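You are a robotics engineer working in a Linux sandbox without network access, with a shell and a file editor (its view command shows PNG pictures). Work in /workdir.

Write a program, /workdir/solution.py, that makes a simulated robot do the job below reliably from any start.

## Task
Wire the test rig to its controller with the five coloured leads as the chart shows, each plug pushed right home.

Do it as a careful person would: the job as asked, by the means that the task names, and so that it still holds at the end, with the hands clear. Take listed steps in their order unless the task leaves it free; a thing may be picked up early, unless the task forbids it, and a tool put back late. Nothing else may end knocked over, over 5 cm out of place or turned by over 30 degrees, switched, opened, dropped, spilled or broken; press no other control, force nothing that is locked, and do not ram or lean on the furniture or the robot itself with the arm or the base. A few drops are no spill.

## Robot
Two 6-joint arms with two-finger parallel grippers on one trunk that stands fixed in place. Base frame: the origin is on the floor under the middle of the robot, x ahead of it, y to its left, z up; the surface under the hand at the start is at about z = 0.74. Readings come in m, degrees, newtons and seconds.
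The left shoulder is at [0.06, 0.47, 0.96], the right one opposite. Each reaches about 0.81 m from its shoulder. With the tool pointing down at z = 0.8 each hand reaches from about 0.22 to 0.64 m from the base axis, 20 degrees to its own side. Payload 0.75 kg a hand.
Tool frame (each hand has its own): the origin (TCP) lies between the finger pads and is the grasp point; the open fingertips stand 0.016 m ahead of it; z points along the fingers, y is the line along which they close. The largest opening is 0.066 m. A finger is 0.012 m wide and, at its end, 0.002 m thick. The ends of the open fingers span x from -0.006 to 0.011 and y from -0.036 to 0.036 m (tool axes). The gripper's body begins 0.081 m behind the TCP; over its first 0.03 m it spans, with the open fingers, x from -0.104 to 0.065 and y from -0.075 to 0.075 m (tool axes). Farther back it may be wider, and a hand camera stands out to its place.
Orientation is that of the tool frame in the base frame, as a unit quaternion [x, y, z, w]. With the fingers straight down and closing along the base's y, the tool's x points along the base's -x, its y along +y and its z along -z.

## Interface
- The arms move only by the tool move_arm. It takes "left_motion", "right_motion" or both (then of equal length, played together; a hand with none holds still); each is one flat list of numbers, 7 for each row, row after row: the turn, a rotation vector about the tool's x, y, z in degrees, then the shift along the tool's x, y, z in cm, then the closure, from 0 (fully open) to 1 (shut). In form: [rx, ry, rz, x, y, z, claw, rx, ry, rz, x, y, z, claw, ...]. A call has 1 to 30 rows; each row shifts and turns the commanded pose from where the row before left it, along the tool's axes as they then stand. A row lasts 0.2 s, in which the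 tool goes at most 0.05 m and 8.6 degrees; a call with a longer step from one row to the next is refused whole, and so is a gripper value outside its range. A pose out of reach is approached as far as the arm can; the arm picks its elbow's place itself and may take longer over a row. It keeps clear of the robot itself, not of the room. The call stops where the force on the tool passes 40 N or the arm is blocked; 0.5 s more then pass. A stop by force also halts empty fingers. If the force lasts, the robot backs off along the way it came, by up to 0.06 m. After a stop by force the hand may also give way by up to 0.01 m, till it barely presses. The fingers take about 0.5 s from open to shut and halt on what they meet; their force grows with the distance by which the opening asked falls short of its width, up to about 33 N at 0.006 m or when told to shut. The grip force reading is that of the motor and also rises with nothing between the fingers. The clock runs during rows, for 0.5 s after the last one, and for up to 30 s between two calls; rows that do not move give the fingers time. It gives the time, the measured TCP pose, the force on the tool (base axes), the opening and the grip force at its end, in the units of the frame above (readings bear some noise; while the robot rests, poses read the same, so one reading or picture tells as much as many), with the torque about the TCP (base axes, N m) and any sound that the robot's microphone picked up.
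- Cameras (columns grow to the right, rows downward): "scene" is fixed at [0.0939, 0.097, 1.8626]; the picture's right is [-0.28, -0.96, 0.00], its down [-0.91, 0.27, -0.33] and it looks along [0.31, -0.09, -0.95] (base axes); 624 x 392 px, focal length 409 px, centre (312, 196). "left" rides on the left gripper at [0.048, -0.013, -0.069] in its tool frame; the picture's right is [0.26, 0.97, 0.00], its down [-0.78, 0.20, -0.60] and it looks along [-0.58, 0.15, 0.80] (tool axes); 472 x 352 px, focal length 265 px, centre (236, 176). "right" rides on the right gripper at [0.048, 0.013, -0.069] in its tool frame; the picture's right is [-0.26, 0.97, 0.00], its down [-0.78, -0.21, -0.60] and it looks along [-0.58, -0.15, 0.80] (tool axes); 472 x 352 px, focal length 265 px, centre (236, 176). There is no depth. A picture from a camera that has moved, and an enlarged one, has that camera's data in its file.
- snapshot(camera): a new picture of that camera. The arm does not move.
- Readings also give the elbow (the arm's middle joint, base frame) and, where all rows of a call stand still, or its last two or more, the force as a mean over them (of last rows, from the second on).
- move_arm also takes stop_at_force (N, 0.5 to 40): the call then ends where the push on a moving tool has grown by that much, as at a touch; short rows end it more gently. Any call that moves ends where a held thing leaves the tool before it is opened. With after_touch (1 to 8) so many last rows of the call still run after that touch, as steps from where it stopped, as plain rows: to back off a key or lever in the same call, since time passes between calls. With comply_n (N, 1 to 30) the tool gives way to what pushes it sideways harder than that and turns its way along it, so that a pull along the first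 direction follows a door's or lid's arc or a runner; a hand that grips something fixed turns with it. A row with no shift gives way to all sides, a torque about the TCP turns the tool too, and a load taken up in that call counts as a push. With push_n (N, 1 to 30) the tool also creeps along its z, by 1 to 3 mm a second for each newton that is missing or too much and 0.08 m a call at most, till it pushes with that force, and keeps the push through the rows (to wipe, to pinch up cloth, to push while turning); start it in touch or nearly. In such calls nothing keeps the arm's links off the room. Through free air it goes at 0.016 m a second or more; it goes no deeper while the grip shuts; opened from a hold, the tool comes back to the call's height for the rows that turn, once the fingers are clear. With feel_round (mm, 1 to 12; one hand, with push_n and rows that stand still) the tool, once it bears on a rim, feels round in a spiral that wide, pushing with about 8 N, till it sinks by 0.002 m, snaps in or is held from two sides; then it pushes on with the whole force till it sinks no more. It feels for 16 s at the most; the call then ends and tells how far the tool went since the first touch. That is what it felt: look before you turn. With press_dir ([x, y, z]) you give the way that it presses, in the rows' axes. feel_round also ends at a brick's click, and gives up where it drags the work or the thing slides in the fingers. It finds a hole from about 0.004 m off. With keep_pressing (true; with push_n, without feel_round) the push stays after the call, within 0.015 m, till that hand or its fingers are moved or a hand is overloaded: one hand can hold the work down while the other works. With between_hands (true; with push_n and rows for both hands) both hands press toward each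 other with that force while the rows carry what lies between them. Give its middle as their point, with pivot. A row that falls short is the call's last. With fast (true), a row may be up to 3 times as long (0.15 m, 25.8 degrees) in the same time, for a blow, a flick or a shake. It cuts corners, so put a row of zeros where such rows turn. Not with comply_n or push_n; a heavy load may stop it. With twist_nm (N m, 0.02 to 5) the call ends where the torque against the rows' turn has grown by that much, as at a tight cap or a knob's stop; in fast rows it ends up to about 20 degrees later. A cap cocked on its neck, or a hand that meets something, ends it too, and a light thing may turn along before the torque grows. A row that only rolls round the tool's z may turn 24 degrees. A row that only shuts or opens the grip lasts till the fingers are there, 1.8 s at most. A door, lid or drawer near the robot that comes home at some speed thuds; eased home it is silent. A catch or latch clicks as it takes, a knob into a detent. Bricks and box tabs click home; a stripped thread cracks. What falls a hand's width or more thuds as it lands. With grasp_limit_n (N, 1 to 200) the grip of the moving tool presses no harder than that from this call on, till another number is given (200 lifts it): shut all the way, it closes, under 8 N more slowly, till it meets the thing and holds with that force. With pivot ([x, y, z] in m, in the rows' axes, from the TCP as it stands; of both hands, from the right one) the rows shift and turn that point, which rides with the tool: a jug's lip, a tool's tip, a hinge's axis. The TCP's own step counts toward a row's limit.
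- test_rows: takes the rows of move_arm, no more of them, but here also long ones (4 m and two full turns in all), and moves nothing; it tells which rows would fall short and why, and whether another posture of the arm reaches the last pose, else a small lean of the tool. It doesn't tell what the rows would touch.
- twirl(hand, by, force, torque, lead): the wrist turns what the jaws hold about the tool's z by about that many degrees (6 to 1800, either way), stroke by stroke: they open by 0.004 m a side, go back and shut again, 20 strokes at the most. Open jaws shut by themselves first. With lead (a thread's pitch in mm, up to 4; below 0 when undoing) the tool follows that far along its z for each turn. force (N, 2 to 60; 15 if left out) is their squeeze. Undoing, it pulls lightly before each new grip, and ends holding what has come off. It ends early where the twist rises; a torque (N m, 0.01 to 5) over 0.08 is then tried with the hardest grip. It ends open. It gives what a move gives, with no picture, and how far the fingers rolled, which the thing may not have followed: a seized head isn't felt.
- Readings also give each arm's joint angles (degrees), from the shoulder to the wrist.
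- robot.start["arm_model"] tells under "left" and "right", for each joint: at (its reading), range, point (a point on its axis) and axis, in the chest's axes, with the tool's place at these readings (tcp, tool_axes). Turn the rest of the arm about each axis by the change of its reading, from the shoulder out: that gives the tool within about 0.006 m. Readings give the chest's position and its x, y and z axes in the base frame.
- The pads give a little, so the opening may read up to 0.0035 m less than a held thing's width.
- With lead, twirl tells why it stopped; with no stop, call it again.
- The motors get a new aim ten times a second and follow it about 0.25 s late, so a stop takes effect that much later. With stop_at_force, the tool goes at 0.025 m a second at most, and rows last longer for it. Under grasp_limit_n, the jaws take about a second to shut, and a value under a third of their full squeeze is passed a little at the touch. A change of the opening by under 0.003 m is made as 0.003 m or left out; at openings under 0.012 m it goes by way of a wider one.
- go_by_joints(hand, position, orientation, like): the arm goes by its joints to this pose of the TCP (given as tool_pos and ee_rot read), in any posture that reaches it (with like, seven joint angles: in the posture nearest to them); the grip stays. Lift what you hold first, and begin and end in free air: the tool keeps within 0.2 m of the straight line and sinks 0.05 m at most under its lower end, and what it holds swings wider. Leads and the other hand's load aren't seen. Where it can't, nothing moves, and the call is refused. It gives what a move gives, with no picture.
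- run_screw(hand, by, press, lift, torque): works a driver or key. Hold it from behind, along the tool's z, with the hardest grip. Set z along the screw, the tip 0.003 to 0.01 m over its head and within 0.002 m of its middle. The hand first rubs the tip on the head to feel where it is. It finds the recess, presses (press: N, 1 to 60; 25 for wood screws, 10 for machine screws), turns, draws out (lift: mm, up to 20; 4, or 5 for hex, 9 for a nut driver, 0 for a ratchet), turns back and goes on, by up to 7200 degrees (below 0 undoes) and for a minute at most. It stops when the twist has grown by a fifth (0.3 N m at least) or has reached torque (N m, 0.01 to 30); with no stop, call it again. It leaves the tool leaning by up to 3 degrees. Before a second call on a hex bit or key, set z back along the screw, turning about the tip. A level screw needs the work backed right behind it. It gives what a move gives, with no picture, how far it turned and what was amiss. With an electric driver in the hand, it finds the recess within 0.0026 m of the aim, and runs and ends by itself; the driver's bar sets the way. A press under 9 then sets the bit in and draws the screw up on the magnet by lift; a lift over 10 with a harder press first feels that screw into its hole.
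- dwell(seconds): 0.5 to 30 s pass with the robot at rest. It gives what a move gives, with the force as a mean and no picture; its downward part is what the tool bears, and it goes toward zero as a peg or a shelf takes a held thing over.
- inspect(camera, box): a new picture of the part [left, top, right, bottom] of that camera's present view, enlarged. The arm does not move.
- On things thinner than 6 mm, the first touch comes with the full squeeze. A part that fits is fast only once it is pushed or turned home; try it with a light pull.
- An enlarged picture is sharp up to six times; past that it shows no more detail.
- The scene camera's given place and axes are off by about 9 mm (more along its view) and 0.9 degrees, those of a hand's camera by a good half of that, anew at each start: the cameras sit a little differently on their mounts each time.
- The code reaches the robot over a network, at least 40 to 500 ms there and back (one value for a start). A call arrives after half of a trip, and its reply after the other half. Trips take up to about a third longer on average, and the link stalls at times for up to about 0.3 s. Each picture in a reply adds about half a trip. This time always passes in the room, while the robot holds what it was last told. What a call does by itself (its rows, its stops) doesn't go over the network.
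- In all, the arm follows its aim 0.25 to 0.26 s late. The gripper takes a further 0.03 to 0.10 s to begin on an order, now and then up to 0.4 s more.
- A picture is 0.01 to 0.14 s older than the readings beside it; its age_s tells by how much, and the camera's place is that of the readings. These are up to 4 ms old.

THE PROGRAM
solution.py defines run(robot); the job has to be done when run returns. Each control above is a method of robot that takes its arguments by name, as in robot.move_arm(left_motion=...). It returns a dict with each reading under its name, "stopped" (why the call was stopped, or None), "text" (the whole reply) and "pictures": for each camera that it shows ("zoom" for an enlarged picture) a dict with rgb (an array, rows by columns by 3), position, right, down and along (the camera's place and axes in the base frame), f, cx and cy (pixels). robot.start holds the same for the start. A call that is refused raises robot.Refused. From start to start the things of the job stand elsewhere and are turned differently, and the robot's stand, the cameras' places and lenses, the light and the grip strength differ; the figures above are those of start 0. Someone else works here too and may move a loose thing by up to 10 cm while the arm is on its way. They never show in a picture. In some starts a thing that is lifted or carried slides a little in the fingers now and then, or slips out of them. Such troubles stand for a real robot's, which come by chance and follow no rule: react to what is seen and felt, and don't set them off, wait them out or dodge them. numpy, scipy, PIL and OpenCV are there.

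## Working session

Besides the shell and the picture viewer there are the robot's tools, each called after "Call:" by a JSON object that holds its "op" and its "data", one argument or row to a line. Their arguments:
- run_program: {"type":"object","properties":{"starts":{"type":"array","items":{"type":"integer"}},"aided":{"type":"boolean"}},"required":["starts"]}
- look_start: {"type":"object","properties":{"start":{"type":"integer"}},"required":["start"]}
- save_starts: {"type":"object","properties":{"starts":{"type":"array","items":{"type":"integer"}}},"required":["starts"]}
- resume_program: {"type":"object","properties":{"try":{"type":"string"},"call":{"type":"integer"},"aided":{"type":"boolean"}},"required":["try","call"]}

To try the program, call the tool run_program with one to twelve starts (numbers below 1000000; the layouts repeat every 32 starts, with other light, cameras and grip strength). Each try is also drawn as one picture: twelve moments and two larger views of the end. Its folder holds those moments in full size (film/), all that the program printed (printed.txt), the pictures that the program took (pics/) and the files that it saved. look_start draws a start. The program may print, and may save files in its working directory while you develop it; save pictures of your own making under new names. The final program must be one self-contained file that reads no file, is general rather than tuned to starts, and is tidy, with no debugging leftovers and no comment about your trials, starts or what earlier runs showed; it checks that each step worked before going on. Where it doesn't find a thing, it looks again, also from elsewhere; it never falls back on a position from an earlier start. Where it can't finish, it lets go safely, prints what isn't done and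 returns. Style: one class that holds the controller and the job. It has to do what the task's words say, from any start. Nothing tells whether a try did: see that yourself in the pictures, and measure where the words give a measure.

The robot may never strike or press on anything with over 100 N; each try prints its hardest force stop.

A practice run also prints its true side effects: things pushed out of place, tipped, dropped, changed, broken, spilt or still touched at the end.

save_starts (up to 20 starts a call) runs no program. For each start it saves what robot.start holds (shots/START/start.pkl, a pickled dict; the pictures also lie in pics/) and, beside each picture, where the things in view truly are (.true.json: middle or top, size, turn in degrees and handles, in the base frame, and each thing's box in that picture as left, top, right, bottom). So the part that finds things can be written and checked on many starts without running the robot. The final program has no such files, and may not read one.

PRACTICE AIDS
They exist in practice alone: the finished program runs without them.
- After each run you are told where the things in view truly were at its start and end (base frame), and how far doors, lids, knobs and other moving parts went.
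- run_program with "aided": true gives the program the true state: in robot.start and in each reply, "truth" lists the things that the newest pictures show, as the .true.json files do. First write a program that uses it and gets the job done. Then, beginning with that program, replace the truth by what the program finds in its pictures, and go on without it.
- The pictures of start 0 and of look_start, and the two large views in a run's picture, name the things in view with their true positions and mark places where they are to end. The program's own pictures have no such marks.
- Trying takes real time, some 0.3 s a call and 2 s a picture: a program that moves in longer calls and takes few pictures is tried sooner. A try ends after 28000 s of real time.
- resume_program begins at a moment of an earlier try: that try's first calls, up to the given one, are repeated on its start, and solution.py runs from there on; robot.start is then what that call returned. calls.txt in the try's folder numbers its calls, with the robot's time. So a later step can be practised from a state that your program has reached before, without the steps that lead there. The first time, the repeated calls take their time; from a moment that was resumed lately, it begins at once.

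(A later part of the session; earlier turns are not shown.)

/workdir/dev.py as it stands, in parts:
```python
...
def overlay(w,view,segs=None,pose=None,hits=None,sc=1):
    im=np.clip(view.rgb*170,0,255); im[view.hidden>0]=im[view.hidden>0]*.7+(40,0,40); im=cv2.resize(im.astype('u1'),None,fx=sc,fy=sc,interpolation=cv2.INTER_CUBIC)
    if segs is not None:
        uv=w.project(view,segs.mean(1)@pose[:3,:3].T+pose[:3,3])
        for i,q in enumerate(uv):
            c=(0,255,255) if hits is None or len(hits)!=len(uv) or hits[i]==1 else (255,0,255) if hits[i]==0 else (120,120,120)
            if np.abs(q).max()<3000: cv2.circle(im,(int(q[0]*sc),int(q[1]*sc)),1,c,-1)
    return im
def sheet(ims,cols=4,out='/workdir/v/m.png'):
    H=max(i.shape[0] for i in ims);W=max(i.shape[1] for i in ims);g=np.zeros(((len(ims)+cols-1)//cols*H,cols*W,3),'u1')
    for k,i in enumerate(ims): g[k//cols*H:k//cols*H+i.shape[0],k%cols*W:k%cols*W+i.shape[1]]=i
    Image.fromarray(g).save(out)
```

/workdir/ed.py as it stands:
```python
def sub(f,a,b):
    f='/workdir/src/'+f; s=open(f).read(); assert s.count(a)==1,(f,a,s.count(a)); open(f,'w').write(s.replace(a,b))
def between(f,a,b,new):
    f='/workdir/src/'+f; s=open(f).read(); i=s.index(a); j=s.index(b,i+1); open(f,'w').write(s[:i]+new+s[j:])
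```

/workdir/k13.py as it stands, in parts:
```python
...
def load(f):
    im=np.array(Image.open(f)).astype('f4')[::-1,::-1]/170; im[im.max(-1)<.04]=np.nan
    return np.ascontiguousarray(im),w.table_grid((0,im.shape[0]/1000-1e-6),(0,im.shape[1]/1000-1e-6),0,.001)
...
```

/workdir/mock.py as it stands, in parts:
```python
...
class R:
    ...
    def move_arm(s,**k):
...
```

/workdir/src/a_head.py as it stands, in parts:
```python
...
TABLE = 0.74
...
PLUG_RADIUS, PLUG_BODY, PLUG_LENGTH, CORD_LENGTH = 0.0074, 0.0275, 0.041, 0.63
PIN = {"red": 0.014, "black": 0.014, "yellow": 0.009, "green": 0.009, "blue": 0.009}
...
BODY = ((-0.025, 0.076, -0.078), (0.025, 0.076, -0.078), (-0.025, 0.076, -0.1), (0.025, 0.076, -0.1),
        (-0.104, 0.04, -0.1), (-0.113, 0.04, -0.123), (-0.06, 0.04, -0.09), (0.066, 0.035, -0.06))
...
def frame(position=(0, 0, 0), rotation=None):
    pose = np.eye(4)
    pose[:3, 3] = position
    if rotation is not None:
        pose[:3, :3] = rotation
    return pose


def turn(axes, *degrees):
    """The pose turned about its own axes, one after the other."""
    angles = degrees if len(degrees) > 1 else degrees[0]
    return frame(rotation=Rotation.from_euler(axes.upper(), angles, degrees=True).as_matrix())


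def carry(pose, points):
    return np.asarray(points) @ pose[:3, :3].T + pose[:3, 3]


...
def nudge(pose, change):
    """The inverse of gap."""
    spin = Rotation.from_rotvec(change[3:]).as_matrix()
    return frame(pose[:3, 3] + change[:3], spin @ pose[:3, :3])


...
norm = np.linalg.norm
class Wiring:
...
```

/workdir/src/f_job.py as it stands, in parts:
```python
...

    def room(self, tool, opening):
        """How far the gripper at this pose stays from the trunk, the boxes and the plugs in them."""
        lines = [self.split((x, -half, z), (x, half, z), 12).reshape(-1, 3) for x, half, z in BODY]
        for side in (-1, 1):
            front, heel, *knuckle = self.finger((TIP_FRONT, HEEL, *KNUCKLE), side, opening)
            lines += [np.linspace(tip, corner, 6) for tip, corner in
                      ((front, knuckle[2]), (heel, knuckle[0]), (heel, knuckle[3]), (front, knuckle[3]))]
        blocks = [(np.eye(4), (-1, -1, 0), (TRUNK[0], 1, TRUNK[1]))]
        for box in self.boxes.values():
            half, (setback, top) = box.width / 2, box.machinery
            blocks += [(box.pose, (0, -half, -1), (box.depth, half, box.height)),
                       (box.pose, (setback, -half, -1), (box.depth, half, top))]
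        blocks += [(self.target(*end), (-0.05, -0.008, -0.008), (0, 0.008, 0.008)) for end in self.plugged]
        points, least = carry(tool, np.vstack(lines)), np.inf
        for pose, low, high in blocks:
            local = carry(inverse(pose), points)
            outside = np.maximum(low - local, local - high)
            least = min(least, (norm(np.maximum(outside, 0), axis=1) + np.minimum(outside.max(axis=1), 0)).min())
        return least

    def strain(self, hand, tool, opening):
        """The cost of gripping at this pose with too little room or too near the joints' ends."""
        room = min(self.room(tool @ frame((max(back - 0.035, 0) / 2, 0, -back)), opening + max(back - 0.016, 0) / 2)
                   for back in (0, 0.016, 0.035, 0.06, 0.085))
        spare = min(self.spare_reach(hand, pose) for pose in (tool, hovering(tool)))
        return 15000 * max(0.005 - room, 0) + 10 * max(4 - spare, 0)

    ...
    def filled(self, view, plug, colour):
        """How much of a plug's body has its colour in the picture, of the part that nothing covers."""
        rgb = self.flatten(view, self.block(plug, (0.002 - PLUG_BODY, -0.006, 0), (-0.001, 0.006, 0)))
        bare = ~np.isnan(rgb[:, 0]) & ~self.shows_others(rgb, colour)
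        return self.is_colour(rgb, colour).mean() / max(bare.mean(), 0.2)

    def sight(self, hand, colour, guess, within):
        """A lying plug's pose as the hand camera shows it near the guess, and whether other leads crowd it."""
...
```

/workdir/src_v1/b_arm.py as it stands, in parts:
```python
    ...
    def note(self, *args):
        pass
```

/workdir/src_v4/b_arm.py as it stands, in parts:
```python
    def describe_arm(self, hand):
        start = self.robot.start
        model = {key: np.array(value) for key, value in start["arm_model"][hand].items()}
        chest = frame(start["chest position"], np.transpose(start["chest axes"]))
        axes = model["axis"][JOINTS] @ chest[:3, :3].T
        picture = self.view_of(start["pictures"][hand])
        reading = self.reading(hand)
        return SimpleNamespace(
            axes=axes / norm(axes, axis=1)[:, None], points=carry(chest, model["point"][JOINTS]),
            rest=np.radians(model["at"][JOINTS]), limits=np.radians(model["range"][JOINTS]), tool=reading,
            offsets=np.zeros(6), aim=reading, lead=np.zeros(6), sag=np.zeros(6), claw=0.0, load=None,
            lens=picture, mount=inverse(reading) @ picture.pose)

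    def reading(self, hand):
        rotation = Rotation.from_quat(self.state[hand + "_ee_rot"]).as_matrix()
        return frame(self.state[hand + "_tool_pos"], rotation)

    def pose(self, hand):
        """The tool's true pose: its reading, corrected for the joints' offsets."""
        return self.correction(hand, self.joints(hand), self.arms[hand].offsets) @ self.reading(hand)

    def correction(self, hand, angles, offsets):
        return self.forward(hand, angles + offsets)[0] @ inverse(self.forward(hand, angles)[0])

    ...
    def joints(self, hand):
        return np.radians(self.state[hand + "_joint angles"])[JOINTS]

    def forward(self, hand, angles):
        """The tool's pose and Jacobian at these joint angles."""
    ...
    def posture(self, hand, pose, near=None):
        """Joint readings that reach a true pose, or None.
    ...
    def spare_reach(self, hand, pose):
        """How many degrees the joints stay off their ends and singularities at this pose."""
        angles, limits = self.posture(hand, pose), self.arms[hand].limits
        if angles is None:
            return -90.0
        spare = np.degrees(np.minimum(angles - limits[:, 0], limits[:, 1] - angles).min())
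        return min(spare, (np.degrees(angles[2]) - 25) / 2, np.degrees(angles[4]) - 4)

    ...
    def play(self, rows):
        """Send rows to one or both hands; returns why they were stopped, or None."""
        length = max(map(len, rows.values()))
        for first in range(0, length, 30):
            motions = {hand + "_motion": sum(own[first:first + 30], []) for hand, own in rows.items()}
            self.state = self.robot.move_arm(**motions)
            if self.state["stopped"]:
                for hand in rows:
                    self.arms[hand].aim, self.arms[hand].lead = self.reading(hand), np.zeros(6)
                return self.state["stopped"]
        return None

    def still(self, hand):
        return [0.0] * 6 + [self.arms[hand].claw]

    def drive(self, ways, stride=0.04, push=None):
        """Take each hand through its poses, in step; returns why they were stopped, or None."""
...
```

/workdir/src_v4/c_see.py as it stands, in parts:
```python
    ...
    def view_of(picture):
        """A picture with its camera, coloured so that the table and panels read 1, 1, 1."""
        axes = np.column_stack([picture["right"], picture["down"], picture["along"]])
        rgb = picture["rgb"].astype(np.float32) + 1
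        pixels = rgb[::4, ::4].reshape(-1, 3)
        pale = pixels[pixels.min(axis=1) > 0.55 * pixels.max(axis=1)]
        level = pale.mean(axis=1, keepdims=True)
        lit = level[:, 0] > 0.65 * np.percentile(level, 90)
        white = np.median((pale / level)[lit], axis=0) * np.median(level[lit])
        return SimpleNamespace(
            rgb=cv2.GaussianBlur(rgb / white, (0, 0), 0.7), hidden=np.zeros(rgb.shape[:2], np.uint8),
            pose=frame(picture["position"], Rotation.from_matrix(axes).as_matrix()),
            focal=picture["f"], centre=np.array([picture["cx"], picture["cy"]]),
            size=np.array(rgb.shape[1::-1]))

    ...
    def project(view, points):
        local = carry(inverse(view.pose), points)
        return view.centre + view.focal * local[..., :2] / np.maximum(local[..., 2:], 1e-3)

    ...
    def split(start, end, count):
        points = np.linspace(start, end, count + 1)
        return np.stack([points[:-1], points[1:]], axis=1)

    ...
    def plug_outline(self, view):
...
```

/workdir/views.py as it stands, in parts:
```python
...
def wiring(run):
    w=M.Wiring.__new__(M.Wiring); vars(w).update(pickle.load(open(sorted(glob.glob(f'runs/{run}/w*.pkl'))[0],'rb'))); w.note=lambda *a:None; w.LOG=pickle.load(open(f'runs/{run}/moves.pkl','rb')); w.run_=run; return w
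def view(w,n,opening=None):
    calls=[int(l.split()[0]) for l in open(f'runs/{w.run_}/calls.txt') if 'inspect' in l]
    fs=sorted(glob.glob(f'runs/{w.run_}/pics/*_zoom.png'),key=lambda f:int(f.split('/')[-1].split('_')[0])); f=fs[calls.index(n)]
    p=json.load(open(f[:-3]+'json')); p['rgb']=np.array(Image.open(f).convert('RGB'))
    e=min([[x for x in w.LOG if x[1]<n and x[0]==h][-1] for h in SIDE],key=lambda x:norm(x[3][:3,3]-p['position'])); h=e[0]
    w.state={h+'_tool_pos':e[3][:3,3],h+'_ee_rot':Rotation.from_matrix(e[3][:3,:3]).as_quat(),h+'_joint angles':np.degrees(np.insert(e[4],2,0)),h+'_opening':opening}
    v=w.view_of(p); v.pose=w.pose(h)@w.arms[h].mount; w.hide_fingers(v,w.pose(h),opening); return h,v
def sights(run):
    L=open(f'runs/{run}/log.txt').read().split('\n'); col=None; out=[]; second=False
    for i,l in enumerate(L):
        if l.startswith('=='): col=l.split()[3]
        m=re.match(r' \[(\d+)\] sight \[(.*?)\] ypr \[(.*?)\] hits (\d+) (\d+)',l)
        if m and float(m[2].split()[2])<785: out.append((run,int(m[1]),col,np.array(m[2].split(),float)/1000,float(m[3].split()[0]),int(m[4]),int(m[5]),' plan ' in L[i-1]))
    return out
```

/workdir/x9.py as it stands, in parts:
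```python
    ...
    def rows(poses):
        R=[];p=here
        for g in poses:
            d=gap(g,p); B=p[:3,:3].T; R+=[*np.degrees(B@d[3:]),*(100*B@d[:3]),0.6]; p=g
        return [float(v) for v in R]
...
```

Call:
{"op": "run_program", "data": {
  "starts": [4]
}}

```text
start 4: the program ran to its end; ended at 10 s after 10 calls; force stops 0; side effects: none; picture: runs/027_start4/film.png
truly, at the start (base frame, m): red lead middle [0.334, 0.027, 0.743]; red plug middle [0.327, 0.374, 0.748], turned 4.0 degrees; red plug middle [0.336, -0.321, 0.748], turned 3.0 degrees; black lead middle [0.237, -0.053, 0.743]; black plug middle [0.231, 0.273, 0.748], turned 2.0 degrees; black plug middle [0.244, -0.38, 0.748], turned 2.0 degrees; yellow lead middle [0.369, -0.055, 0.744]; yellow plug middle [0.271, 0.25, 0.748], turned 16.0 degrees; yellow plug middle [0.435, -0.368, 0.748], turned 13.0 degrees; green lead middle [0.271, 0.028, 0.743]; green plug middle [0.257, 0.388, 0.748], turned 3.0 degrees; green plug middle [0.287, -0.332, 0.748], turned 3.0 degrees; blue lead middle [0.414, 0.061, 0.743]; blue plug middle [0.369, 0.394, 0.748], turned 9.0 degrees; blue plug middle [0.458, -0.272, 0.748], turned 9.0 degrees
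truly, at the end (base frame, m): red lead middle [0.334, 0.027, 0.743]; red plug middle [0.327, 0.374, 0.748], turned 4.0 degrees; red plug middle [0.336, -0.321, 0.748], turned 3.0 degrees; black lead middle [0.237, -0.053, 0.743]; black plug middle [0.231, 0.273, 0.748], turned 2.0 degrees; black plug middle [0.244, -0.38, 0.748], turned 2.0 degrees; yellow lead middle [0.369, -0.055, 0.744]; yellow plug middle [0.271, 0.25, 0.748], turned 16.0 degrees; yellow plug middle [0.435, -0.368, 0.748], turned 13.0 degrees; green lead middle [0.271, 0.028, 0.743]; green plug middle [0.257, 0.388, 0.748], turned 3.0 degrees; green plug middle [0.287, -0.332, 0.748], turned 3.0 degrees; blue lead middle [0.414, 0.061, 0.743]; blue plug middle [0.369, 0.394, 0.748], turned 9.0 degrees; blue plug middle [0.458, -0.272, 0.748], turned 9.0 degrees
 -0.124] | left_ft_force: [0.6, -3.0, 6.4] | left_moment: [0.26, 0.19, 0.13] | left_opening: 0.0659 | left_gripper_force: 0.1 | left_joint angles: [40.1, 17.6, 0.0, 140.1, -22.3, 40.6, 157.3] | left_elbow: [0.1731, 0.3749, 1.2282] | right_tool_pos: [0.3167, -0.1584, 1.031] | right_ee_rot: [0.0, 1.0, -0.004, -0.004] | right_ft_force: [-0.3, -0.4, -1.5] | right_moment: [0.17, -0.19, 0.02] | right_opening: 0.0659 | right_gripper_force: 
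1 None time_s: 8.2 | left_tool_pos: [0.2511, 0.3754, 0.7628] | left_ee_rot: [0.741, -0.645, -0.138, -0.124] | left_ft_force: [1.4, -3.1, 6.0] | left_moment: [0.28, 0.19, 0.12] | left_opening: 0.0659 | left_gripper_force: 0.0 | left_joint angles: [39.8, 17.9, 0.0, 140.2, -22.7, 40.1, 157.5] | left_elbow: [0.1741, 0.3751, 1.2269] | right_tool_pos: [0.3167, -0.1584, 1.0311] | right_ee_rot: [0.0, 1.0, -0.004, -0.004] | right_ft_force: [-1.2, -0.3, -1.1] | right_moment: [0.16, -0.2, 0.01] | right_opening: 0.0659 | right_gripper_force:
2 None time_s: 9.1 | left_tool_pos: [0.2509, 0.3756, 0.7627] | left_ee_rot: [0.741, -0.645, -0.138, -0.124] | left_ft_force: [0.3, -2.8, 5.6] | left_moment: [0.25, 0.21, 0.13] | left_opening: 0.0659 | left_gripper_force: 0.0 | left_joint angles: [39.8, 17.9, 0.0, 140.3, -22.7, 40.1, 157.5] | left_elbow: [0.1741, 0.3751, 1.2269] | left hand out of reach, approached as far as the arm can: row 1 (row 1: the arm would meet the robot's body; short by 0.005 m and 0.0 degrees) | right_tool_pos: [0.3167, -0.1584, 1.0311] | right_ee
3 None time_s: 10.0 | left_tool_pos: [0.2508, 0.3757, 0.7626] | left_ee_rot: [0.741, -0.645, -0.14, -0.124] | left_ft_force: [2.0, -2.0, 5.5] | left_moment: [0.23, 0.22, 0.12] | left_opening: 0.0659 | left_gripper_force: 0.0 | left_joint angles: [39.8, 17.9, 0.0, 140.3, -22.7, 40.1, 157.5] | left_elbow: [0.1741, 0.3751, 1.2269] | left hand out of reach, approached as far as the arm can: row 1 (row 1: the arm would meet the robot's body; short by 0.005 m and 0.0 degrees) | right_tool_pos: [0.3167, -0.1584, 1.0311] | right_ee
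['stopped', 'text', 'time_s', 'left_tool_pos', 'left_ee_rot', 'left_ft_force', 'left_moment', 'left_opening', 'left_gripper_force', 'left_joint angles', 'left_elbow', 'left hand out of reach, approached as far as the arm can', 'right_tool_pos', 'right_ee_rot', 'right_ft_force', 'right_moment', 'right_opening', 'right_gripper_force', 'right_joint angles', 'right_elbow', "left joints allow a turn about the tool's z of", 'chest position', 'chest axes', 'pictures']
```

```bash
cd /workdir && cut -c1-330 runs/027_start4/printed.txt | head -12; grep -n "TRUNK\|reach.pkl" *.py | grep -v "^solution" | head; grep -c "out of reach" runs/02[26]_*/calls.txt | head -3
```

```text
[[-175.0, 175.0], [-104.0, 70.0], [2.0, 178.0], [-175.0, 175.0], [-105.0, 126.0], [-175.0, 175.0]]
time_s: 5.4
left_tool_pos: [0.2502, 0.3726, 0.7693]
left_ee_rot: [0.742, -0.644, -0.139, -0.123]
left_ft_force: [1.1, -2.6, 5.9]
left_moment: [0.27, 0.21, 0.12]
left_opening: 0.0659
left_gripper_force: 0.1
left_joint angles: [40.4, 16.6, 0.0, 140.0, -21.6, 41.7, 156.9]
left_elbow: [0.169, 0.3779, 1.
0 every row is in reach
1 left hand would fall short: row 1 (row 1: the arm would meet the robot's body; short by 0.004 m and 0.0 degrees; no clear posture reaches the last pose from here; it does with the tool turned by [-12.0, 8.0, 4.0] degrees about the base axes)
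k10.py:14:pickle.dump(R,open('reach.pkl','wb'))
runs/022_start12/calls.txt:0
runs/022_start16/calls.txt:0
runs/022_start17/calls.txt:0
```

```bash
cd /workdir && cat > k20.py <<'EOF'
from views import *
np.set_printoptions(precision=1,suppress=True,linewidth=170)
w=wiring('026_start4'); print(np.degrees(w.arms['left'].offsets))
def trunk(tool):
    P=carry(tool,np.vstack([w.split((x,-half,z),(x,half,z),12).reshape(-1,3) for x,half,z in BODY]))
    Q=P[P[:,2]<0.93]; return 1000*Q[Q[:,0].argmin()]
for h,n,aim,rd,j,F,M,st,_ in w.LOG:
    if h=='left' and n in (120,121,328,329,330,331,343,347,410):
        true=w.correction(h,j,w.arms[h].offsets)@rd
        print(n,'true',trunk(true),'read',trunk(rd),'aim',trunk(aim))
# every run: where did aim and reading part for long
import os
for d in sorted(glob.glob('runs/02[126]_*')):
    L=pickle.load(open(d+'/moves.pkl','rb'))
    o=[(h,n,(1000*(aim[:3,3]-rd[:3,3])).round().tolist()) for h,n,aim,rd,j,F,M,st,_ in L if rd[0,3]<0.05]
    b=[x for x in o if norm(x[2])>16]
    print(d[5:],len(o),len(b),b[:1],b[-1:])
EOF
python3 k20.py
```

```text
[ 0.8  0.3 -0.4 -4.7  2.3 -0.5]
120 true [174.9 214.7 838.5] read [175.7 203.8 839.2] aim [173.5 206.6 835.1]
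121 true [176.4 213.1 838.8] read [177.2 202.4 839.5] aim [176.1 202.9 837.1]
328 true [179.5 367.7 854.6] read [174.7 358.2 851.6] aim [171.7 358.9 847.5]
329 true [179.  368.9 853.1] read [174.2 359.5 850.1] aim [170.4 360.4 846.8]
330 true [178.1 371.3 849.5] read [173.2 361.8 846.5] aim [169.4 365.  838.8]
331 true [177.9 371.7 849.4] read [173.  362.2 846.4] aim [169.2 369.8 829. ]
343 true [176.6 359.3 863.6] read [171.9 349.7 860.7] aim [172.3 362.2 830. ]
347 true [177.4 368.  854.4] read [172.8 358.4 851.5] aim [172.9 372.2 815.1]
410 true [191.  374.3 865.6] read [187.  364.5 862.2] aim [186.  379.9 826.2]
021_start0 16 0 [] []
021_start1 16 0 [] []
021_start14 16 0 [] []
021_start2 59 0 [] []
021_start37 23 0 [] []
021_start9 26 0 [] []
022_start12 64 0 [] []
022_start16 22 0 [] []
022_start17 16 0 [] []
022_start21 16 0 [] []
022_start24 16 0 [] []
022_start27 17 0 [] []
022_start28 16 0 [] []
022_start34 26 0 [] []
022_start41 104 0 [] []
022_start5 16 0 [] []
022_start7 16 0 [] []
022_start8 17 0 [] []
026_start10 16 0 [] []
026_start11 69 0 [] []
026_start13 16 0 [] []
026_start15 16 0 [] []
026_start18 16 0 [] []
026_start19 18 0 [] []
026_start30 16 0 [] []
026_start31 16 0 [] []
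026_start4 78 45 [('left', 394, [2.0, 5.0, -33.0])] [('left', 2636, [6.0, 5.0, -35.0])]
026_start44 16 0 [] []
026_start48 16 0 [] []
026_start6 16 0 [] []
```

Call:
{"op": "save_starts", "data": {
  "starts": [1000,1001,1002,1003,1004,1005,1006,1007,1008,1009,1010,1011,1012,1013,1014,1015,1016,1017,1018,1019]
}}

```text
shots/1000: start.pkl, pics/000_scene.true.json, pics/000_right.true.json, pics/000_left.true.json
shots/1001: start.pkl, pics/000_scene.true.json, pics/000_right.true.json, pics/000_left.true.json
shots/1002: start.pkl, pics/000_scene.true.json, pics/000_right.true.json, pics/000_left.true.json
shots/1003: start.pkl, pics/000_scene.true.json, pics/000_right.true.json, pics/000_left.true.json
shots/1004: start.pkl, pics/000_scene.true.json, pics/000_right.true.json, pics/000_left.true.json
shots/1005: start.pkl, pics/000_scene.true.json, pics/000_right.true.json, pics/000_left.true.json
shots/1006: start.pkl, pics/000_scene.true.json, pics/000_right.true.json, pics/000_left.true.json
shots/1007: start.pkl, pics/000_scene.true.json, pics/000_right.true.json, pics/000_left.true.json
shots/1008: start.pkl, pics/000_scene.true.json, pics/000_right.true.json, pics/000_left.true.json
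shots/1009: start.pkl, pics/000_scene.true.json, pics/000_right.true.json, pics/000_left.true.json
shots/1010: start.pkl, pics/000_scene.true.json, pics/000_right.true.json, pics/000_left.true.json
shots/1011: start.pkl, pics/000_scene.true.json, pics/000_right.true.json, pics/000_left.true.json
shots/1012: start.pkl, pics/000_scene.true.json, pics/000_right.true.json, pics/000_left.true.json
shots/1013: start.pkl, pics/000_scene.true.json, pics/000_right.true.json, pics/000_left.true.json
shots/1014: start.pkl, pics/000_scene.true.json, pics/000_right.true.json, pics/000_left.true.json
shots/1015: start.pkl, pics/000_scene.true.json, pics/000_right.true.json, pics/000_left.true.json
shots/1016: start.pkl, pics/000_scene.true.json, pics/000_right.true.json, pics/000_left.true.json
shots/1017: start.pkl, pics/000_scene.true.json, pics/000_right.true.json, pics/000_left.true.json
shots/1018: start.pkl, pics/000_scene.true.json, pics/000_right.true.json, pics/000_left.true.json
shots/1019: start.pkl, pics/000_scene.true.json, pics/000_right.true.json, pics/000_left.true.json
```

Call:
{"op": "save_starts", "data": {
  "starts": [1020,1021,1022,1023,1024,1025,1026,1027,1028,1029,1030,1031,1032,1033,1034,1035,1036,1037,1038,1039]
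}}

```text
shots/1020: start.pkl, pics/000_scene.true.json, pics/000_right.true.json, pics/000_left.true.json
shots/1021: start.pkl, pics/000_scene.true.json, pics/000_right.true.json, pics/000_left.true.json
shots/1022: start.pkl, pics/000_scene.true.json, pics/000_right.true.json, pics/000_left.true.json
shots/1023: start.pkl, pics/000_scene.true.json, pics/000_right.true.json, pics/000_left.true.json
shots/1024: start.pkl, pics/000_scene.true.json, pics/000_right.true.json, pics/000_left.true.json
shots/1025: start.pkl, pics/000_scene.true.json, pics/000_right.true.json, pics/000_left.true.json
shots/1026: start.pkl, pics/000_scene.true.json, pics/000_right.true.json, pics/000_left.true.json
shots/1027: start.pkl, pics/000_scene.true.json, pics/000_right.true.json, pics/000_left.true.json
shots/1028: start.pkl, pics/000_scene.true.json, pics/000_right.true.json, pics/000_left.true.json
shots/1029: start.pkl, pics/000_scene.true.json, pics/000_right.true.json, pics/000_left.true.json
shots/1030: start.pkl, pics/000_scene.true.json, pics/000_right.true.json, pics/000_left.true.json
shots/1031: start.pkl, pics/000_scene.true.json, pics/000_right.true.json, pics/000_left.true.json
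shots/1032: start.pkl, pics/000_scene.true.json, pics/000_right.true.json, pics/000_left.true.json
shots/1033: start.pkl, pics/000_scene.true.json, pics/000_right.true.json, pics/000_left.true.json
shots/1034: start.pkl, pics/000_scene.true.json, pics/000_right.true.json, pics/000_left.true.json
shots/1035: start.pkl, pics/000_scene.true.json, pics/000_right.true.json, pics/000_left.true.json
shots/1036: start.pkl, pics/000_scene.true.json, pics/000_right.true.json, pics/000_left.true.json
shots/1037: start.pkl, pics/000_scene.true.json, pics/000_right.true.json, pics/000_left.true.json
shots/1038: start.pkl, pics/000_scene.true.json, pics/000_right.true.json, pics/000_left.true.json
shots/1039: start.pkl, pics/000_scene.true.json, pics/000_right.true.json, pics/000_left.true.json
```

```bash
cd /workdir && cat k15.py; cat dev.py; cat ed.py
```

```text
from views import *
import sys,time
rng=np.random.default_rng(0); ims=[]; stat=[]
for run in sorted(r[5:] for r in glob.glob('runs/021_*')):
    w=wiring(run); S=sights(run)
    if run=='021_start2': S=[s for s in S if s[1]<400 or 540<s[1]<660]
    for (_,n,col,p,yaw,hit,miss,second) in S:
        if p[0]<.19 or (len(sys.argv)>1 and col!='black' and miss<6): continue
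        h,v=view(w,n,.036 if second else .05); w.look=lambda *a:v; got=[]
        w.note=lambda tag,*a:got.append(a)
        z=TABLE+PLUG_RADIUS; eye=v.pose[:3,3]; q=eye+(p-eye)*(z-eye[2])/(p[2]-eye[2])
        g=frame(q+np.r_[rng.normal(0,.002 if second else .006,2),0])@turn('z',yaw+rng.normal(0,3)); t0=time.time()
        try: w.sight(h,col,g,.006 if second else .04); ok=True
        except RuntimeError: ok=False
        _,pl,hits=got[-1]; stat.append((col,pl[2,3]*1000,np.nanmean(hits),norm(pl[:3,3]-p)*1000,ok,time.time()-t0))
        if not ok or abs(pl[2,3]-z)>.003 or np.nanmean(hits)<.72 or norm(pl[:3,3]-p)>.003:
            im=dev.overlay(w,v,w.plug_outline(v)(pl),pl,hits); c=w.project(v,carry(pl,(-.018,0,0))).astype(int); r=110 if second else 75
            im=cv2.resize(np.pad(im,((r,r),(r,r),(0,0)))[max(c[1],0):max(c[1],0)+2*r,max(c[0],0):max(c[0],0)+2*r],(170,170)).copy()
            cv2.putText(im,f'{run[9:]}:{n} z{pl[2,3]*1000:.0f} {int(np.nansum(hits))}/{int(np.sum(hits==0))} {"" if ok else "X"}',(2,12),0,.4,(255,255,0),1); ims.append(im)
for c in PIN:
    a=np.array([s[1:] for s in stat if s[0]==c],float)
    if len(a): print(c,len(a),'z',np.percentile(a[:,0],[0,10,50,90,100]).round(1),'hit',np.percentile(a[:,1],[0,10,50]).round(2),'moved',np.percentile(a[:,2],[50,90]).round(1),'fail',int(len(a)-a[:,3].sum()),'t',a[:,4].mean().round(2))
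print(len(ims)); dev.sheet(ims[:32],8)
import importlib,types,glob,pickle,sys,os,time,json
import numpy as np,cv2
from PIL import Image
np.set_printoptions(precision=4,suppress=True,linewidth=170)
def source(): return ''.join(open(f).read() for f in sorted(glob.glob('/workdir/src/[a-y]_*.py')))
def module():
    m=types.ModuleType('sol'); exec(compile(source(),'sol','exec'),m.__dict__); return m
class Fake:
    def __init__(s,start): s.start=start; s.pic=None
    def snapshot(s,camera): return {'pictures':{camera:s.pic}}
    def inspect(s,camera,box): return {'pictures':{'zoom':s.pic}}
def overlay(w,view,segs=None,pose=None,hits=None,sc=1):
    im=np.clip(view.rgb*170,0,255); im[view.hidden>0]=im[view.hidden>0]*.7+(40,0,40); im=cv2.resize(im.astype('u1'),None,fx=sc,fy=sc,interpolation=cv2.INTER_CUBIC)
    if segs is not None:
        uv=w.project(view,segs.mean(1)@pose[:3,:3].T+pose[:3,3])
        for i,q in enumerate(uv):
            c=(0,255,255) if hits is None or len(hits)!=len(uv) or hits[i]==1 else (255,0,255) if hits[i]==0 else (120,120,120)
            if np.abs(q).max()<3000: cv2.circle(im,(int(q[0]*sc),int(q[1]*sc)),1,c,-1)
    return im
def sheet(ims,cols=4,out='/workdir/v/m.png'):
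    H=max(i.shape[0] for i in ims);W=max(i.shape[1] for i in ims);g=np.zeros(((len(ims)+cols-1)//cols*H,cols*W,3),'u1')
    for k,i in enumerate(ims): g[k//cols*H:k//cols*H+i.shape[0],k%cols*W:k%cols*W+i.shape[1]]=i
    Image.fromarray(g).save(out)
def sub(f,a,b):
    f='/workdir/src/'+f; s=open(f).read(); assert s.count(a)==1,(f,a,s.count(a)); open(f,'w').write(s.replace(a,b))
def between(f,a,b,new):
    f='/workdir/src/'+f; s=open(f).read(); i=s.index(a); j=s.index(b,i+1); open(f,'w').write(s[:i]+new+s[j:])
```

```bash
cd /workdir && cat > k21.py <<'EOF'
import glob,numpy as np,dev,cv2
from PIL import Image
R=[]
for f in sorted(glob.glob('shots/*/pics/000_*.png')):
    im=np.array(Image.open(f).convert('RGB')); p=im[::3,::3].reshape(-1,3).astype(float)+1; m=p.min(1)
    w=np.median(p[m>=np.percentile(m,70)],0); R.append((f,w,(p.max(1)>252).mean(),im))
for key,name in ((lambda r:np.log(r[1][0]/r[1][2]),'r/b'),(lambda r:np.log(r[1][1]**2/r[1][0]/r[1][2])/2,'g'),(lambda r:r[1].max(),'max'),(lambda r:r[2],'clip')):
    for cam in ('scene','left|right'):
        S=sorted([r for r in R if any(c in r[0] for c in cam.split('|'))],key=key); print(name,cam,np.percentile([key(r) for r in S],[0,5,25,50,75,95,100]).round(2),[r[0].split('/')[1]+r[0][-9:-4] for r in S[:2]+S[-3:]])
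H=[r for r in R if 'scene' not in r[0]]; Sx=[r for r in R if 'scene' in r[0]]; ims=[]
for G in (H,Sx):
  for key in (lambda r:np.log(r[1][0]/r[1][2]),lambda r:r[1][1]**2/r[1][0]/r[1][2],lambda r:r[2]+r[1].max()/1000):
    S=sorted(G,key=key); ims+=[cv2.resize(r[3],(280,190),interpolation=cv2.INTER_AREA) for r in (S[0],S[-1])]
dev.sheet(ims,4)
EOF
python3 k21.py
```

```text
r/b scene [-0.02  0.02  0.1   0.13  0.16  0.22  0.26] ['1001scene', '20scene', '11scene', '25scene', '19scene']
r/b left|right [0.   0.07 0.12 0.17 0.2  0.26 0.61] ['1019right', '22_left', '1025right', '1037_left', '11right']
g scene [-0.    0.01  0.02  0.02  0.03  0.04  0.06] ['1006scene', '2scene', '10scene', '14scene', '1022scene']
g left|right [0.   0.01 0.03 0.03 0.04 0.05 0.07] ['1019right', '1020_left', '1033_left', '1010right', '14right']
max scene [163.   171.65 180.75 193.5  208.   240.7  251.  ] ['1034scene', '1027scene', '1015scene', '1033scene', '1030scene']
max left|right [138.   171.   189.   206.   223.   246.85 256.  ] ['1001right', '4_left', '3right', '1019right', '11right']
clip scene [0.   0.   0.   0.   0.   0.07 0.14] ['1scene', '1000scene', '1015scene', '1033scene', '1030scene']
clip left|right [0.   0.   0.   0.   0.   0.11 0.44] ['0_left', '1_left', '19right', '11right', '1019right']
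```

View /workdir/v/m.png

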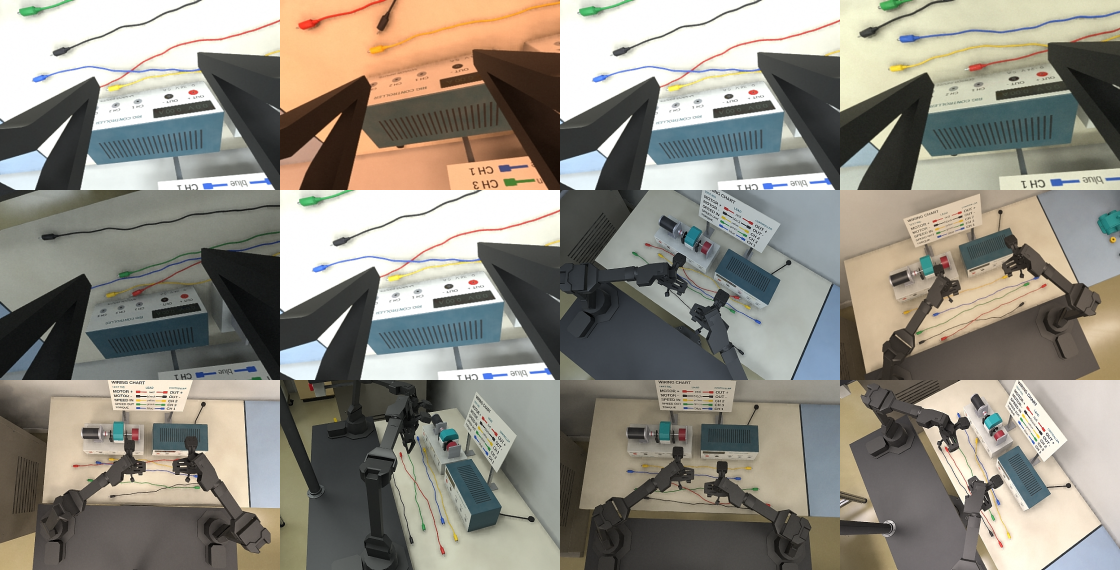

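```bash
cd /workdir && cat > /tmp/e.py <<'EOF'
from ed import *
between('c_see.py','        pale = pixels[','        return SimpleNamespace(','''        darkest = pixels.min(axis=1)
        bright = np.median(pixels[darkest >= np.percentile(darkest, 70)], axis=0)
        pixels = pixels[np.ptp(np.log(pixels / bright), axis=1) < 0.4]
        level = pixels.mean(axis=1)
        lit = level > 0.65 * np.percentile(level, 90)
        # Pixels that are burnt out tell nothing of the hue.
        sound = lit & (pixels.max(axis=1) < 250)
        hue = np.median((pixels / level[:, None])[sound if sound.mean() > 0.05 else lit], axis=0)
        white = hue * np.median(level[lit])
''')
sub('b_arm.py','''                return self.state["stopped"]
        return None
''','''                return self.state["stopped"]
            for hand in rows:
                if f"{hand} hand out of reach" in self.state["text"]:
                    self.note("short", hand, self.state["text"].split("out of reach")[1][36:150])
                    self.fall_short(hand, rows[hand][first + 30:])
        return None
''')
EOF
sed -n 1,5p /dev/null; python3 - <<'EOF'
import pickle,numpy as np
for a,b in ((8,1000),(30,1022),(6,1030),(9,1001)):
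    for s in (a,b):
        p=pickle.load(open(f'/workdir/shots/{s}/start.pkl','rb'))['pictures']['scene']; print(s,np.round(p['position'],2),np.round(p['along'],2),round(p['f']))
EOF
```

```text
8 [0.31 0.07 1.88] [ 0.12 -0.06 -0.99] 400
1000 [0.31 0.   1.89] [ 0.09  0.   -1.  ] 389
30 [ 0.03 -0.09  2.21] [ 0.25  0.05 -0.97] 538
1022 [ 0.07 -0.97  1.78] [ 0.2   0.67 -0.72] 538
6 [ 0.04 -0.14  2.21] [ 0.3   0.13 -0.95] 538
1030 [ 0.25 -0.28  1.86] [ 0.14  0.24 -0.96] 383
9 [ 0.16 -0.24  2.2 ] [ 0.2   0.19 -0.96] 538
1001 [ 0.21 -0.11  1.88] [ 0.23  0.14 -0.96] 414
```

```bash
cd /workdir && cat > /tmp/e.py <<'EOF'
from ed import *
between('c_see.py','        pale = pixels[','        return SimpleNamespace(','''        darkest = pixels.min(axis=1)
        bright = np.median(pixels[darkest >= np.percentile(darkest, 70)], axis=0)
        pale = pixels[np.ptp(np.log(pixels / bright), axis=1) < 0.4]
        level = pale.mean(axis=1)
        lit = level > 0.65 * np.percentile(level, 90)
        # Pixels that are burnt out tell nothing of the hue.
        sound = lit & (pale.max(axis=1) < 250)
        hue = np.median((pale / level[:, None])[sound if sound.mean() > 0.05 else lit], axis=0)
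        white = hue * np.median(level[lit])
''')
between('b_arm.py','        length = max(map(len, rows.values()))\n        for first','    def still','''        short = set()
        for first in range(0, max(map(len, rows.values())), 30):
            motions = {hand + "_motion": sum(own[first:first + 30], []) for hand, own in rows.items()}
            self.state = self.robot.move_arm(**motions)
            if self.state["stopped"]:
                for hand in rows:
                    self.arms[hand].aim, self.arms[hand].lead = self.reading(hand), np.zeros(6)
                return self.state["stopped"]
            short |= {hand for hand in rows if f"{hand} hand out of reach" in self.state["text"]}
        # Where a row fell short, the command stayed with the arm.
        for hand in short:
            self.note("SHORT", hand, self.reading(hand), self.state["text"].split("as far as the arm can")[-1][:130])
            arm = self.arms[hand]
            arm.aim = nudge(self.reading(hand), arm.sag + self.forward(hand, self.joints(hand))[1] @ arm.lead)
        return None

''')
sub('f_job.py','''    def room(self, tool, opening):
        """How far the gripper at this pose stays from the trunk, the boxes and the plugs in them."""
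''','''    def room(self, tool, opening, correction=np.eye(4)):
        """How far the gripper at this pose stays from the trunk, the boxes and the plugs in them.

        The robot guards its trunk by its readings, so that limit moves with their correction.
        """
''')
sub('f_job.py','blocks = [(np.eye(4), (-1','blocks = [(correction, (-1')
between('f_job.py','        room = min(self.room(tool @ frame((max','        spare = min(self.spare_reach(hand, pose) for pose in (tool, hov','''        angles = self.posture(hand, tool)
        if angles is None:
            return 1000.0
        correction = self.correction(hand, angles, self.arms[hand].offsets)
        room = min(self.room(tool @ frame((max(back - 0.035, 0) / 2, 0, -back)),
                             opening + max(back - 0.016, 0) / 2, correction)
                   for back in (0, 0.016, 0.035, 0.06, 0.085))
''')
EOF
python3 /tmp/e.py 2>&1 || PYTHONPATH=. python3 /tmp/e.py
cat > k22.py <<'EOF'
import pickle,glob,numpy as np
R=[]
for d in glob.glob('shots/*'):
    p=pickle.load(open(d+'/start.pkl','rb'))['pictures']['scene']; R.append((int(d[6:]),*np.round(p['position'],2),round(p['f'])))
R=np.array(R); np.set_printoptions(suppress=True)
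for k in (1,2,3): S=R[np.argsort(R[:,k])]; print(S[:4].tolist(),S[-4:].tolist())
print(sorted(set(R[:,4].tolist())))
EOF
python3 k22.py
```

```text
[[1038.0, -0.13, -0.02, 1.49, 234.0], [1035.0, -0.11, 0.03, 2.17, 538.0], [19.0, -0.01, 0.03, 2.2, 538.0], [21.0, 0.0, 0.03, 2.19, 538.0]] [[1000.0, 0.31, 0.0, 1.89, 389.0], [1027.0, 0.31, -0.09, 1.87, 425.0], [8.0, 0.31, 0.07, 1.88, 400.0], [27.0, 0.32, 0.02, 1.88, 382.0]]
[[1022.0, 0.07, -0.97, 1.78, 538.0], [14.0, 0.09, -0.54, 1.74, 403.0], [4.0, 0.1, -0.42, 2.12, 538.0], [22.0, 0.11, -0.39, 2.14, 538.0]] [[1021.0, 0.3, 0.15, 1.91, 420.0], [1.0, 0.14, 0.15, 2.23, 538.0], [24.0, 0.22, 0.16, 1.91, 416.0], [7.0, 0.3, 0.23, 1.92, 430.0]]
[[1038.0, -0.13, -0.02, 1.49, 234.0], [14.0, 0.09, -0.54, 1.74, 403.0], [1022.0, 0.07, -0.97, 1.78, 538.0], [1012.0, 0.23, -0.29, 1.81, 383.0]] [[1009.0, 0.08, 0.13, 2.23, 538.0], [13.0, 0.08, -0.13, 2.23, 538.0], [1.0, 0.14, 0.15, 2.23, 538.0], [1026.0, 0.04, -0.05, 2.24, 538.0]]
[234.0, 372.0, 378.0, 381.0, 382.0, 383.0, 386.0, 388.0, 389.0, 390.0, 391.0, 396.0, 398.0, 399.0, 400.0, 401.0, 403.0, 404.0, 405.0, 406.0, 409.0, 411.0, 412.0, 414.0, 416.0, 417.0, 419.0, 420.0, 425.0, 426.0, 430.0, 431.0, 531.0, 538.0]
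```

```bash
cd /workdir && cat > k23.py <<'EOF'
from views import *
import sys,time,views
rng=np.random.default_rng(0); ims=[]; stat=[]
gain=np.array(eval(sys.argv[1]),float); runs=sys.argv[2].split(','); part=int(sys.argv[3]) if len(sys.argv)>3 else 1
orig=M.Wiring.view_of
def cast(p): return orig({**p,'rgb':np.clip(p['rgb']*gain,0,255).astype('u1')})
M.Wiring.view_of=staticmethod(cast)
for run in runs:
    w=wiring(run); S=[s for s in sights(run) if s[1]<330]
    for (_,n,col,p,yaw,hit,miss,second) in S[::part]:
        if p[0]<.19: continue
        h,v=view(w,n,.036 if second else .05); w.look=lambda *a:v; got=[]
        w.note=lambda tag,*a:got.append(a)
        z=TABLE+PLUG_RADIUS; eye=v.pose[:3,3]; q=eye+(p-eye)*(z-eye[2])/(p[2]-eye[2])
        g=frame(q+np.r_[rng.normal(0,.002 if second else .006,2),0])@turn('z',yaw+rng.normal(0,3)); t0=time.time()
        try: w.sight(h,col,g,.006 if second else .04); ok=True
        except RuntimeError: ok=False
        _,pl,hits=got[-1]; fl=w.filled(v,pl,col); stat.append((col,pl[2,3]*1000,np.nanmean(hits),norm(pl[:3,3]-p)*1000,ok,fl))
        if not ok or fl<.7 or np.nanmean(hits)<.72 or norm(pl[:3,3]-p)>.003:
            im=dev.overlay(w,v,w.plug_outline(v)(pl),pl,hits); c=w.project(v,carry(pl,(-.018,0,0))).astype(int); r=110 if second else 75
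            im=cv2.resize(np.pad(im,((r,r),(r,r),(0,0)))[max(c[1],0):max(c[1],0)+2*r,max(c[0],0):max(c[0],0)+2*r],(170,170)).copy()
            cv2.putText(im,f'{run[9:]}:{n} f{fl:.2f} {int(np.nansum(hits))}/{int(np.sum(hits==0))} {"" if ok else "X"}',(2,12),0,.4,(255,0,255),1); ims.append(im)
for c in PIN:
    a=np.array([s[1:] for s in stat if s[0]==c],float)
    if len(a): print(c,len(a),'z',np.percentile(a[:,0],[0,50,100]).round(1),'hit',np.percentile(a[:,1],[0,10,50]).round(2),'moved',np.percentile(a[:,2],[50,90,100]).round(1),'fail',int(len(a)-a[:,3].sum()),'filled',np.percentile(a[:,4],[0,10,50]).round(2))
print(len(ims))
if ims: dev.sheet(ims[:24],8,sys.argv[4] if len(sys.argv)>4 else 'v/m.png')
EOF
R=026_start10,026_start13,026_start15,026_start18,026_start19,026_start30
(python3 k23.py 1,1,1 026_start11,026_start4,026_start31,026_start44,026_start48,026_start6 1 v/m.png > /tmp/a.txt 2>&1 &  python3 k23.py 1,1,1 $R 1 v/m2.png > /tmp/b.txt 2>&1; wait); cat /tmp/a.txt /tmp/b.txt
```

```text
red 32 z [745.6 747.8 750. ] hit [0.92 1.   1.  ] moved [0.1 0.5 3.9] fail 0 filled [0.93 0.96 1.  ]
black 36 z [745.5 747.1 749. ] hit [0.66 0.79 0.93] moved [0.3 1.  1.5] fail 0 filled [0.65 0.94 1.  ]
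yellow 32 z [746.1 747.5 749.6] hit [0.81 0.98 1.  ] moved [ 0.1  0.8 27.2] fail 0 filled [0.95 0.97 1.  ]
green 23 z [746.  747.3 750.1] hit [0.98 0.99 1.  ] moved [0.1 0.7 1.5] fail 0 filled [0.96 0.97 0.98]
blue 40 z [746.4 747.6 749.8] hit [0.97 0.99 1.  ] moved [0.1 0.7 1.7] fail 0 filled [0.9  0.94 0.98]
5
red 26 z [746.2 747.5 748.4] hit [1. 1. 1.] moved [0.1 0.4 1.2] fail 0 filled [0.96 0.97 1.  ]
black 24 z [746.1 747.2 748.2] hit [0.76 0.79 0.86] moved [0.3 1.  1.3] fail 0 filled [0.91 0.96 0.99]
yellow 32 z [746.4 747.6 748.8] hit [0.93 1.   1.  ] moved [0.1 0.3 1.5] fail 0 filled [0.97 0.97 1.  ]
green 27 z [746.6 747.5 748.7] hit [0.98 0.99 1.  ] moved [0.1 0.6 1.4] fail 0 filled [0.95 0.96 0.99]
blue 36 z [746.  747.6 748.7] hit [1. 1. 1.] moved [0.1 0.3 0.8] fail 0 filled [0.92 0.94 0.98]
0
```

```bash
cd /workdir && R=026_start10,026_start13,026_start15,026_start18,026_start19,026_start30,026_start4,026_start6
(python3 k23.py 1.5,1.5,1.5 $R 3 v/m.png > /tmp/a.txt 2>&1; python3 k23.py .7,.92,1.3 $R 3 v/m3.png >> /tmp/a.txt 2>&1 ) &  (python3 k23.py 1.35,.95,.7 $R 3 v/m2.png > /tmp/b.txt 2>&1;  python3 k23.py .5,.5,.5 $R 3 v/m4.png >> /tmp/b.txt 2>&1); wait; cat /tmp/a.txt /tmp/b.txt
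```

```text
red 12 z [746.9 747.6 748.7] hit [0.98 1.   1.  ] moved [0.1 0.3 0.4] fail 0 filled [0.87 0.97 0.99]
black 10 z [746.  747.7 748.3] hit [0.78 0.79 0.82] moved [0.2 1.2 3.4] fail 1 filled [0.   0.85 1.  ]
yellow 16 z [746.6 747.7 748.7] hit [0.9  0.92 1.  ] moved [0.2 0.9 1.5] fail 0 filled [0.9  0.97 1.  ]
green 11 z [746.8 747.6 748.7] hit [0.94 0.98 1.  ] moved [0.2 0.6 1.4] fail 0 filled [0.96 0.97 0.98]
blue 18 z [745.9 747.4 748.7] hit [0.97 1.   1.  ] moved [0.1 0.7 1. ] fail 0 filled [0.88 0.93 0.98]
1
red 12 z [747.  747.7 748.3] hit [1. 1. 1.] moved [0.1 0.3 0.3] fail 0 filled [0.97 0.98 1.  ]
black 10 z [746.  747.4 748.3] hit [0.78 0.79 0.84] moved [0.2 0.8 1. ] fail 0 filled [0.89 0.94 1.  ]
yellow 16 z [746.6 747.7 748.4] hit [0.92 0.96 1.  ] moved [0.1 0.4 1.4] fail 0 filled [0.97 0.98 1.  ]
green 11 z [746.7 747.7 748.7] hit [0.98 0.98 1.  ] moved [0.3 0.6 1.3] fail 0 filled [0.96 0.96 0.98]
blue 18 z [746.2 747.4 748.7] hit [0.97 1.   1.  ] moved [0.1 0.3 0.4] fail 0 filled [0.93 0.94 0.99]
0
red 12 z [746.9 747.7 748.2] hit [0.98 1.   1.  ] moved [0.1 0.3 0.8] fail 0 filled [0.97 0.98 1.  ]
black 10 z [746.1 747.4 748.2] hit [0.66 0.75 0.81] moved [0.2 0.6 0.9] fail 0 filled [0.62 0.94 1.  ]
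yellow 16 z [746.5 747.7 748.7] hit [0.9  0.96 1.  ] moved [0.1 0.9 1.6] fail 0 filled [0.93 0.97 1.  ]
green 11 z [746.8 747.6 748.7] hit [0.98 0.98 1.  ] moved [0.3 1.2 1.3] fail 0 filled [0.97 0.97 0.98]
blue 18 z [746.1 747.4 748.7] hit [0.97 1.   1.  ] moved [0.1 0.5 0.6] fail 0 filled [0.93 0.94 0.99]
2
red 12 z [747.  747.7 748.3] hit [1. 1. 1.] moved [0.1 0.3 0.3] fail 0 filled [0.97 0.98 1.  ]
black 10 z [746.1 747.4 748.1] hit [0.77 0.78 0.83] moved [0.1 0.5 0.8] fail 0 filled [0.91 0.94 1.  ]
yellow 16 z [746.6 747.7 748.6] hit [0.92 0.96 1.  ] moved [0.1 0.7 1.5] fail 0 filled [0.97 0.98 1.  ]
green 11 z [746.7 747.7 748.7] hit [0.98 1.   1.  ] moved [0.3 1.3 1.3] fail 0 filled [0.96 0.96 0.98]
blue 18 z [746.4 747.4 748.7] hit [0.97 1.   1.  ] moved [0.1 0.2 0.6] fail 0 filled [0.93 0.93 0.99]
0
```

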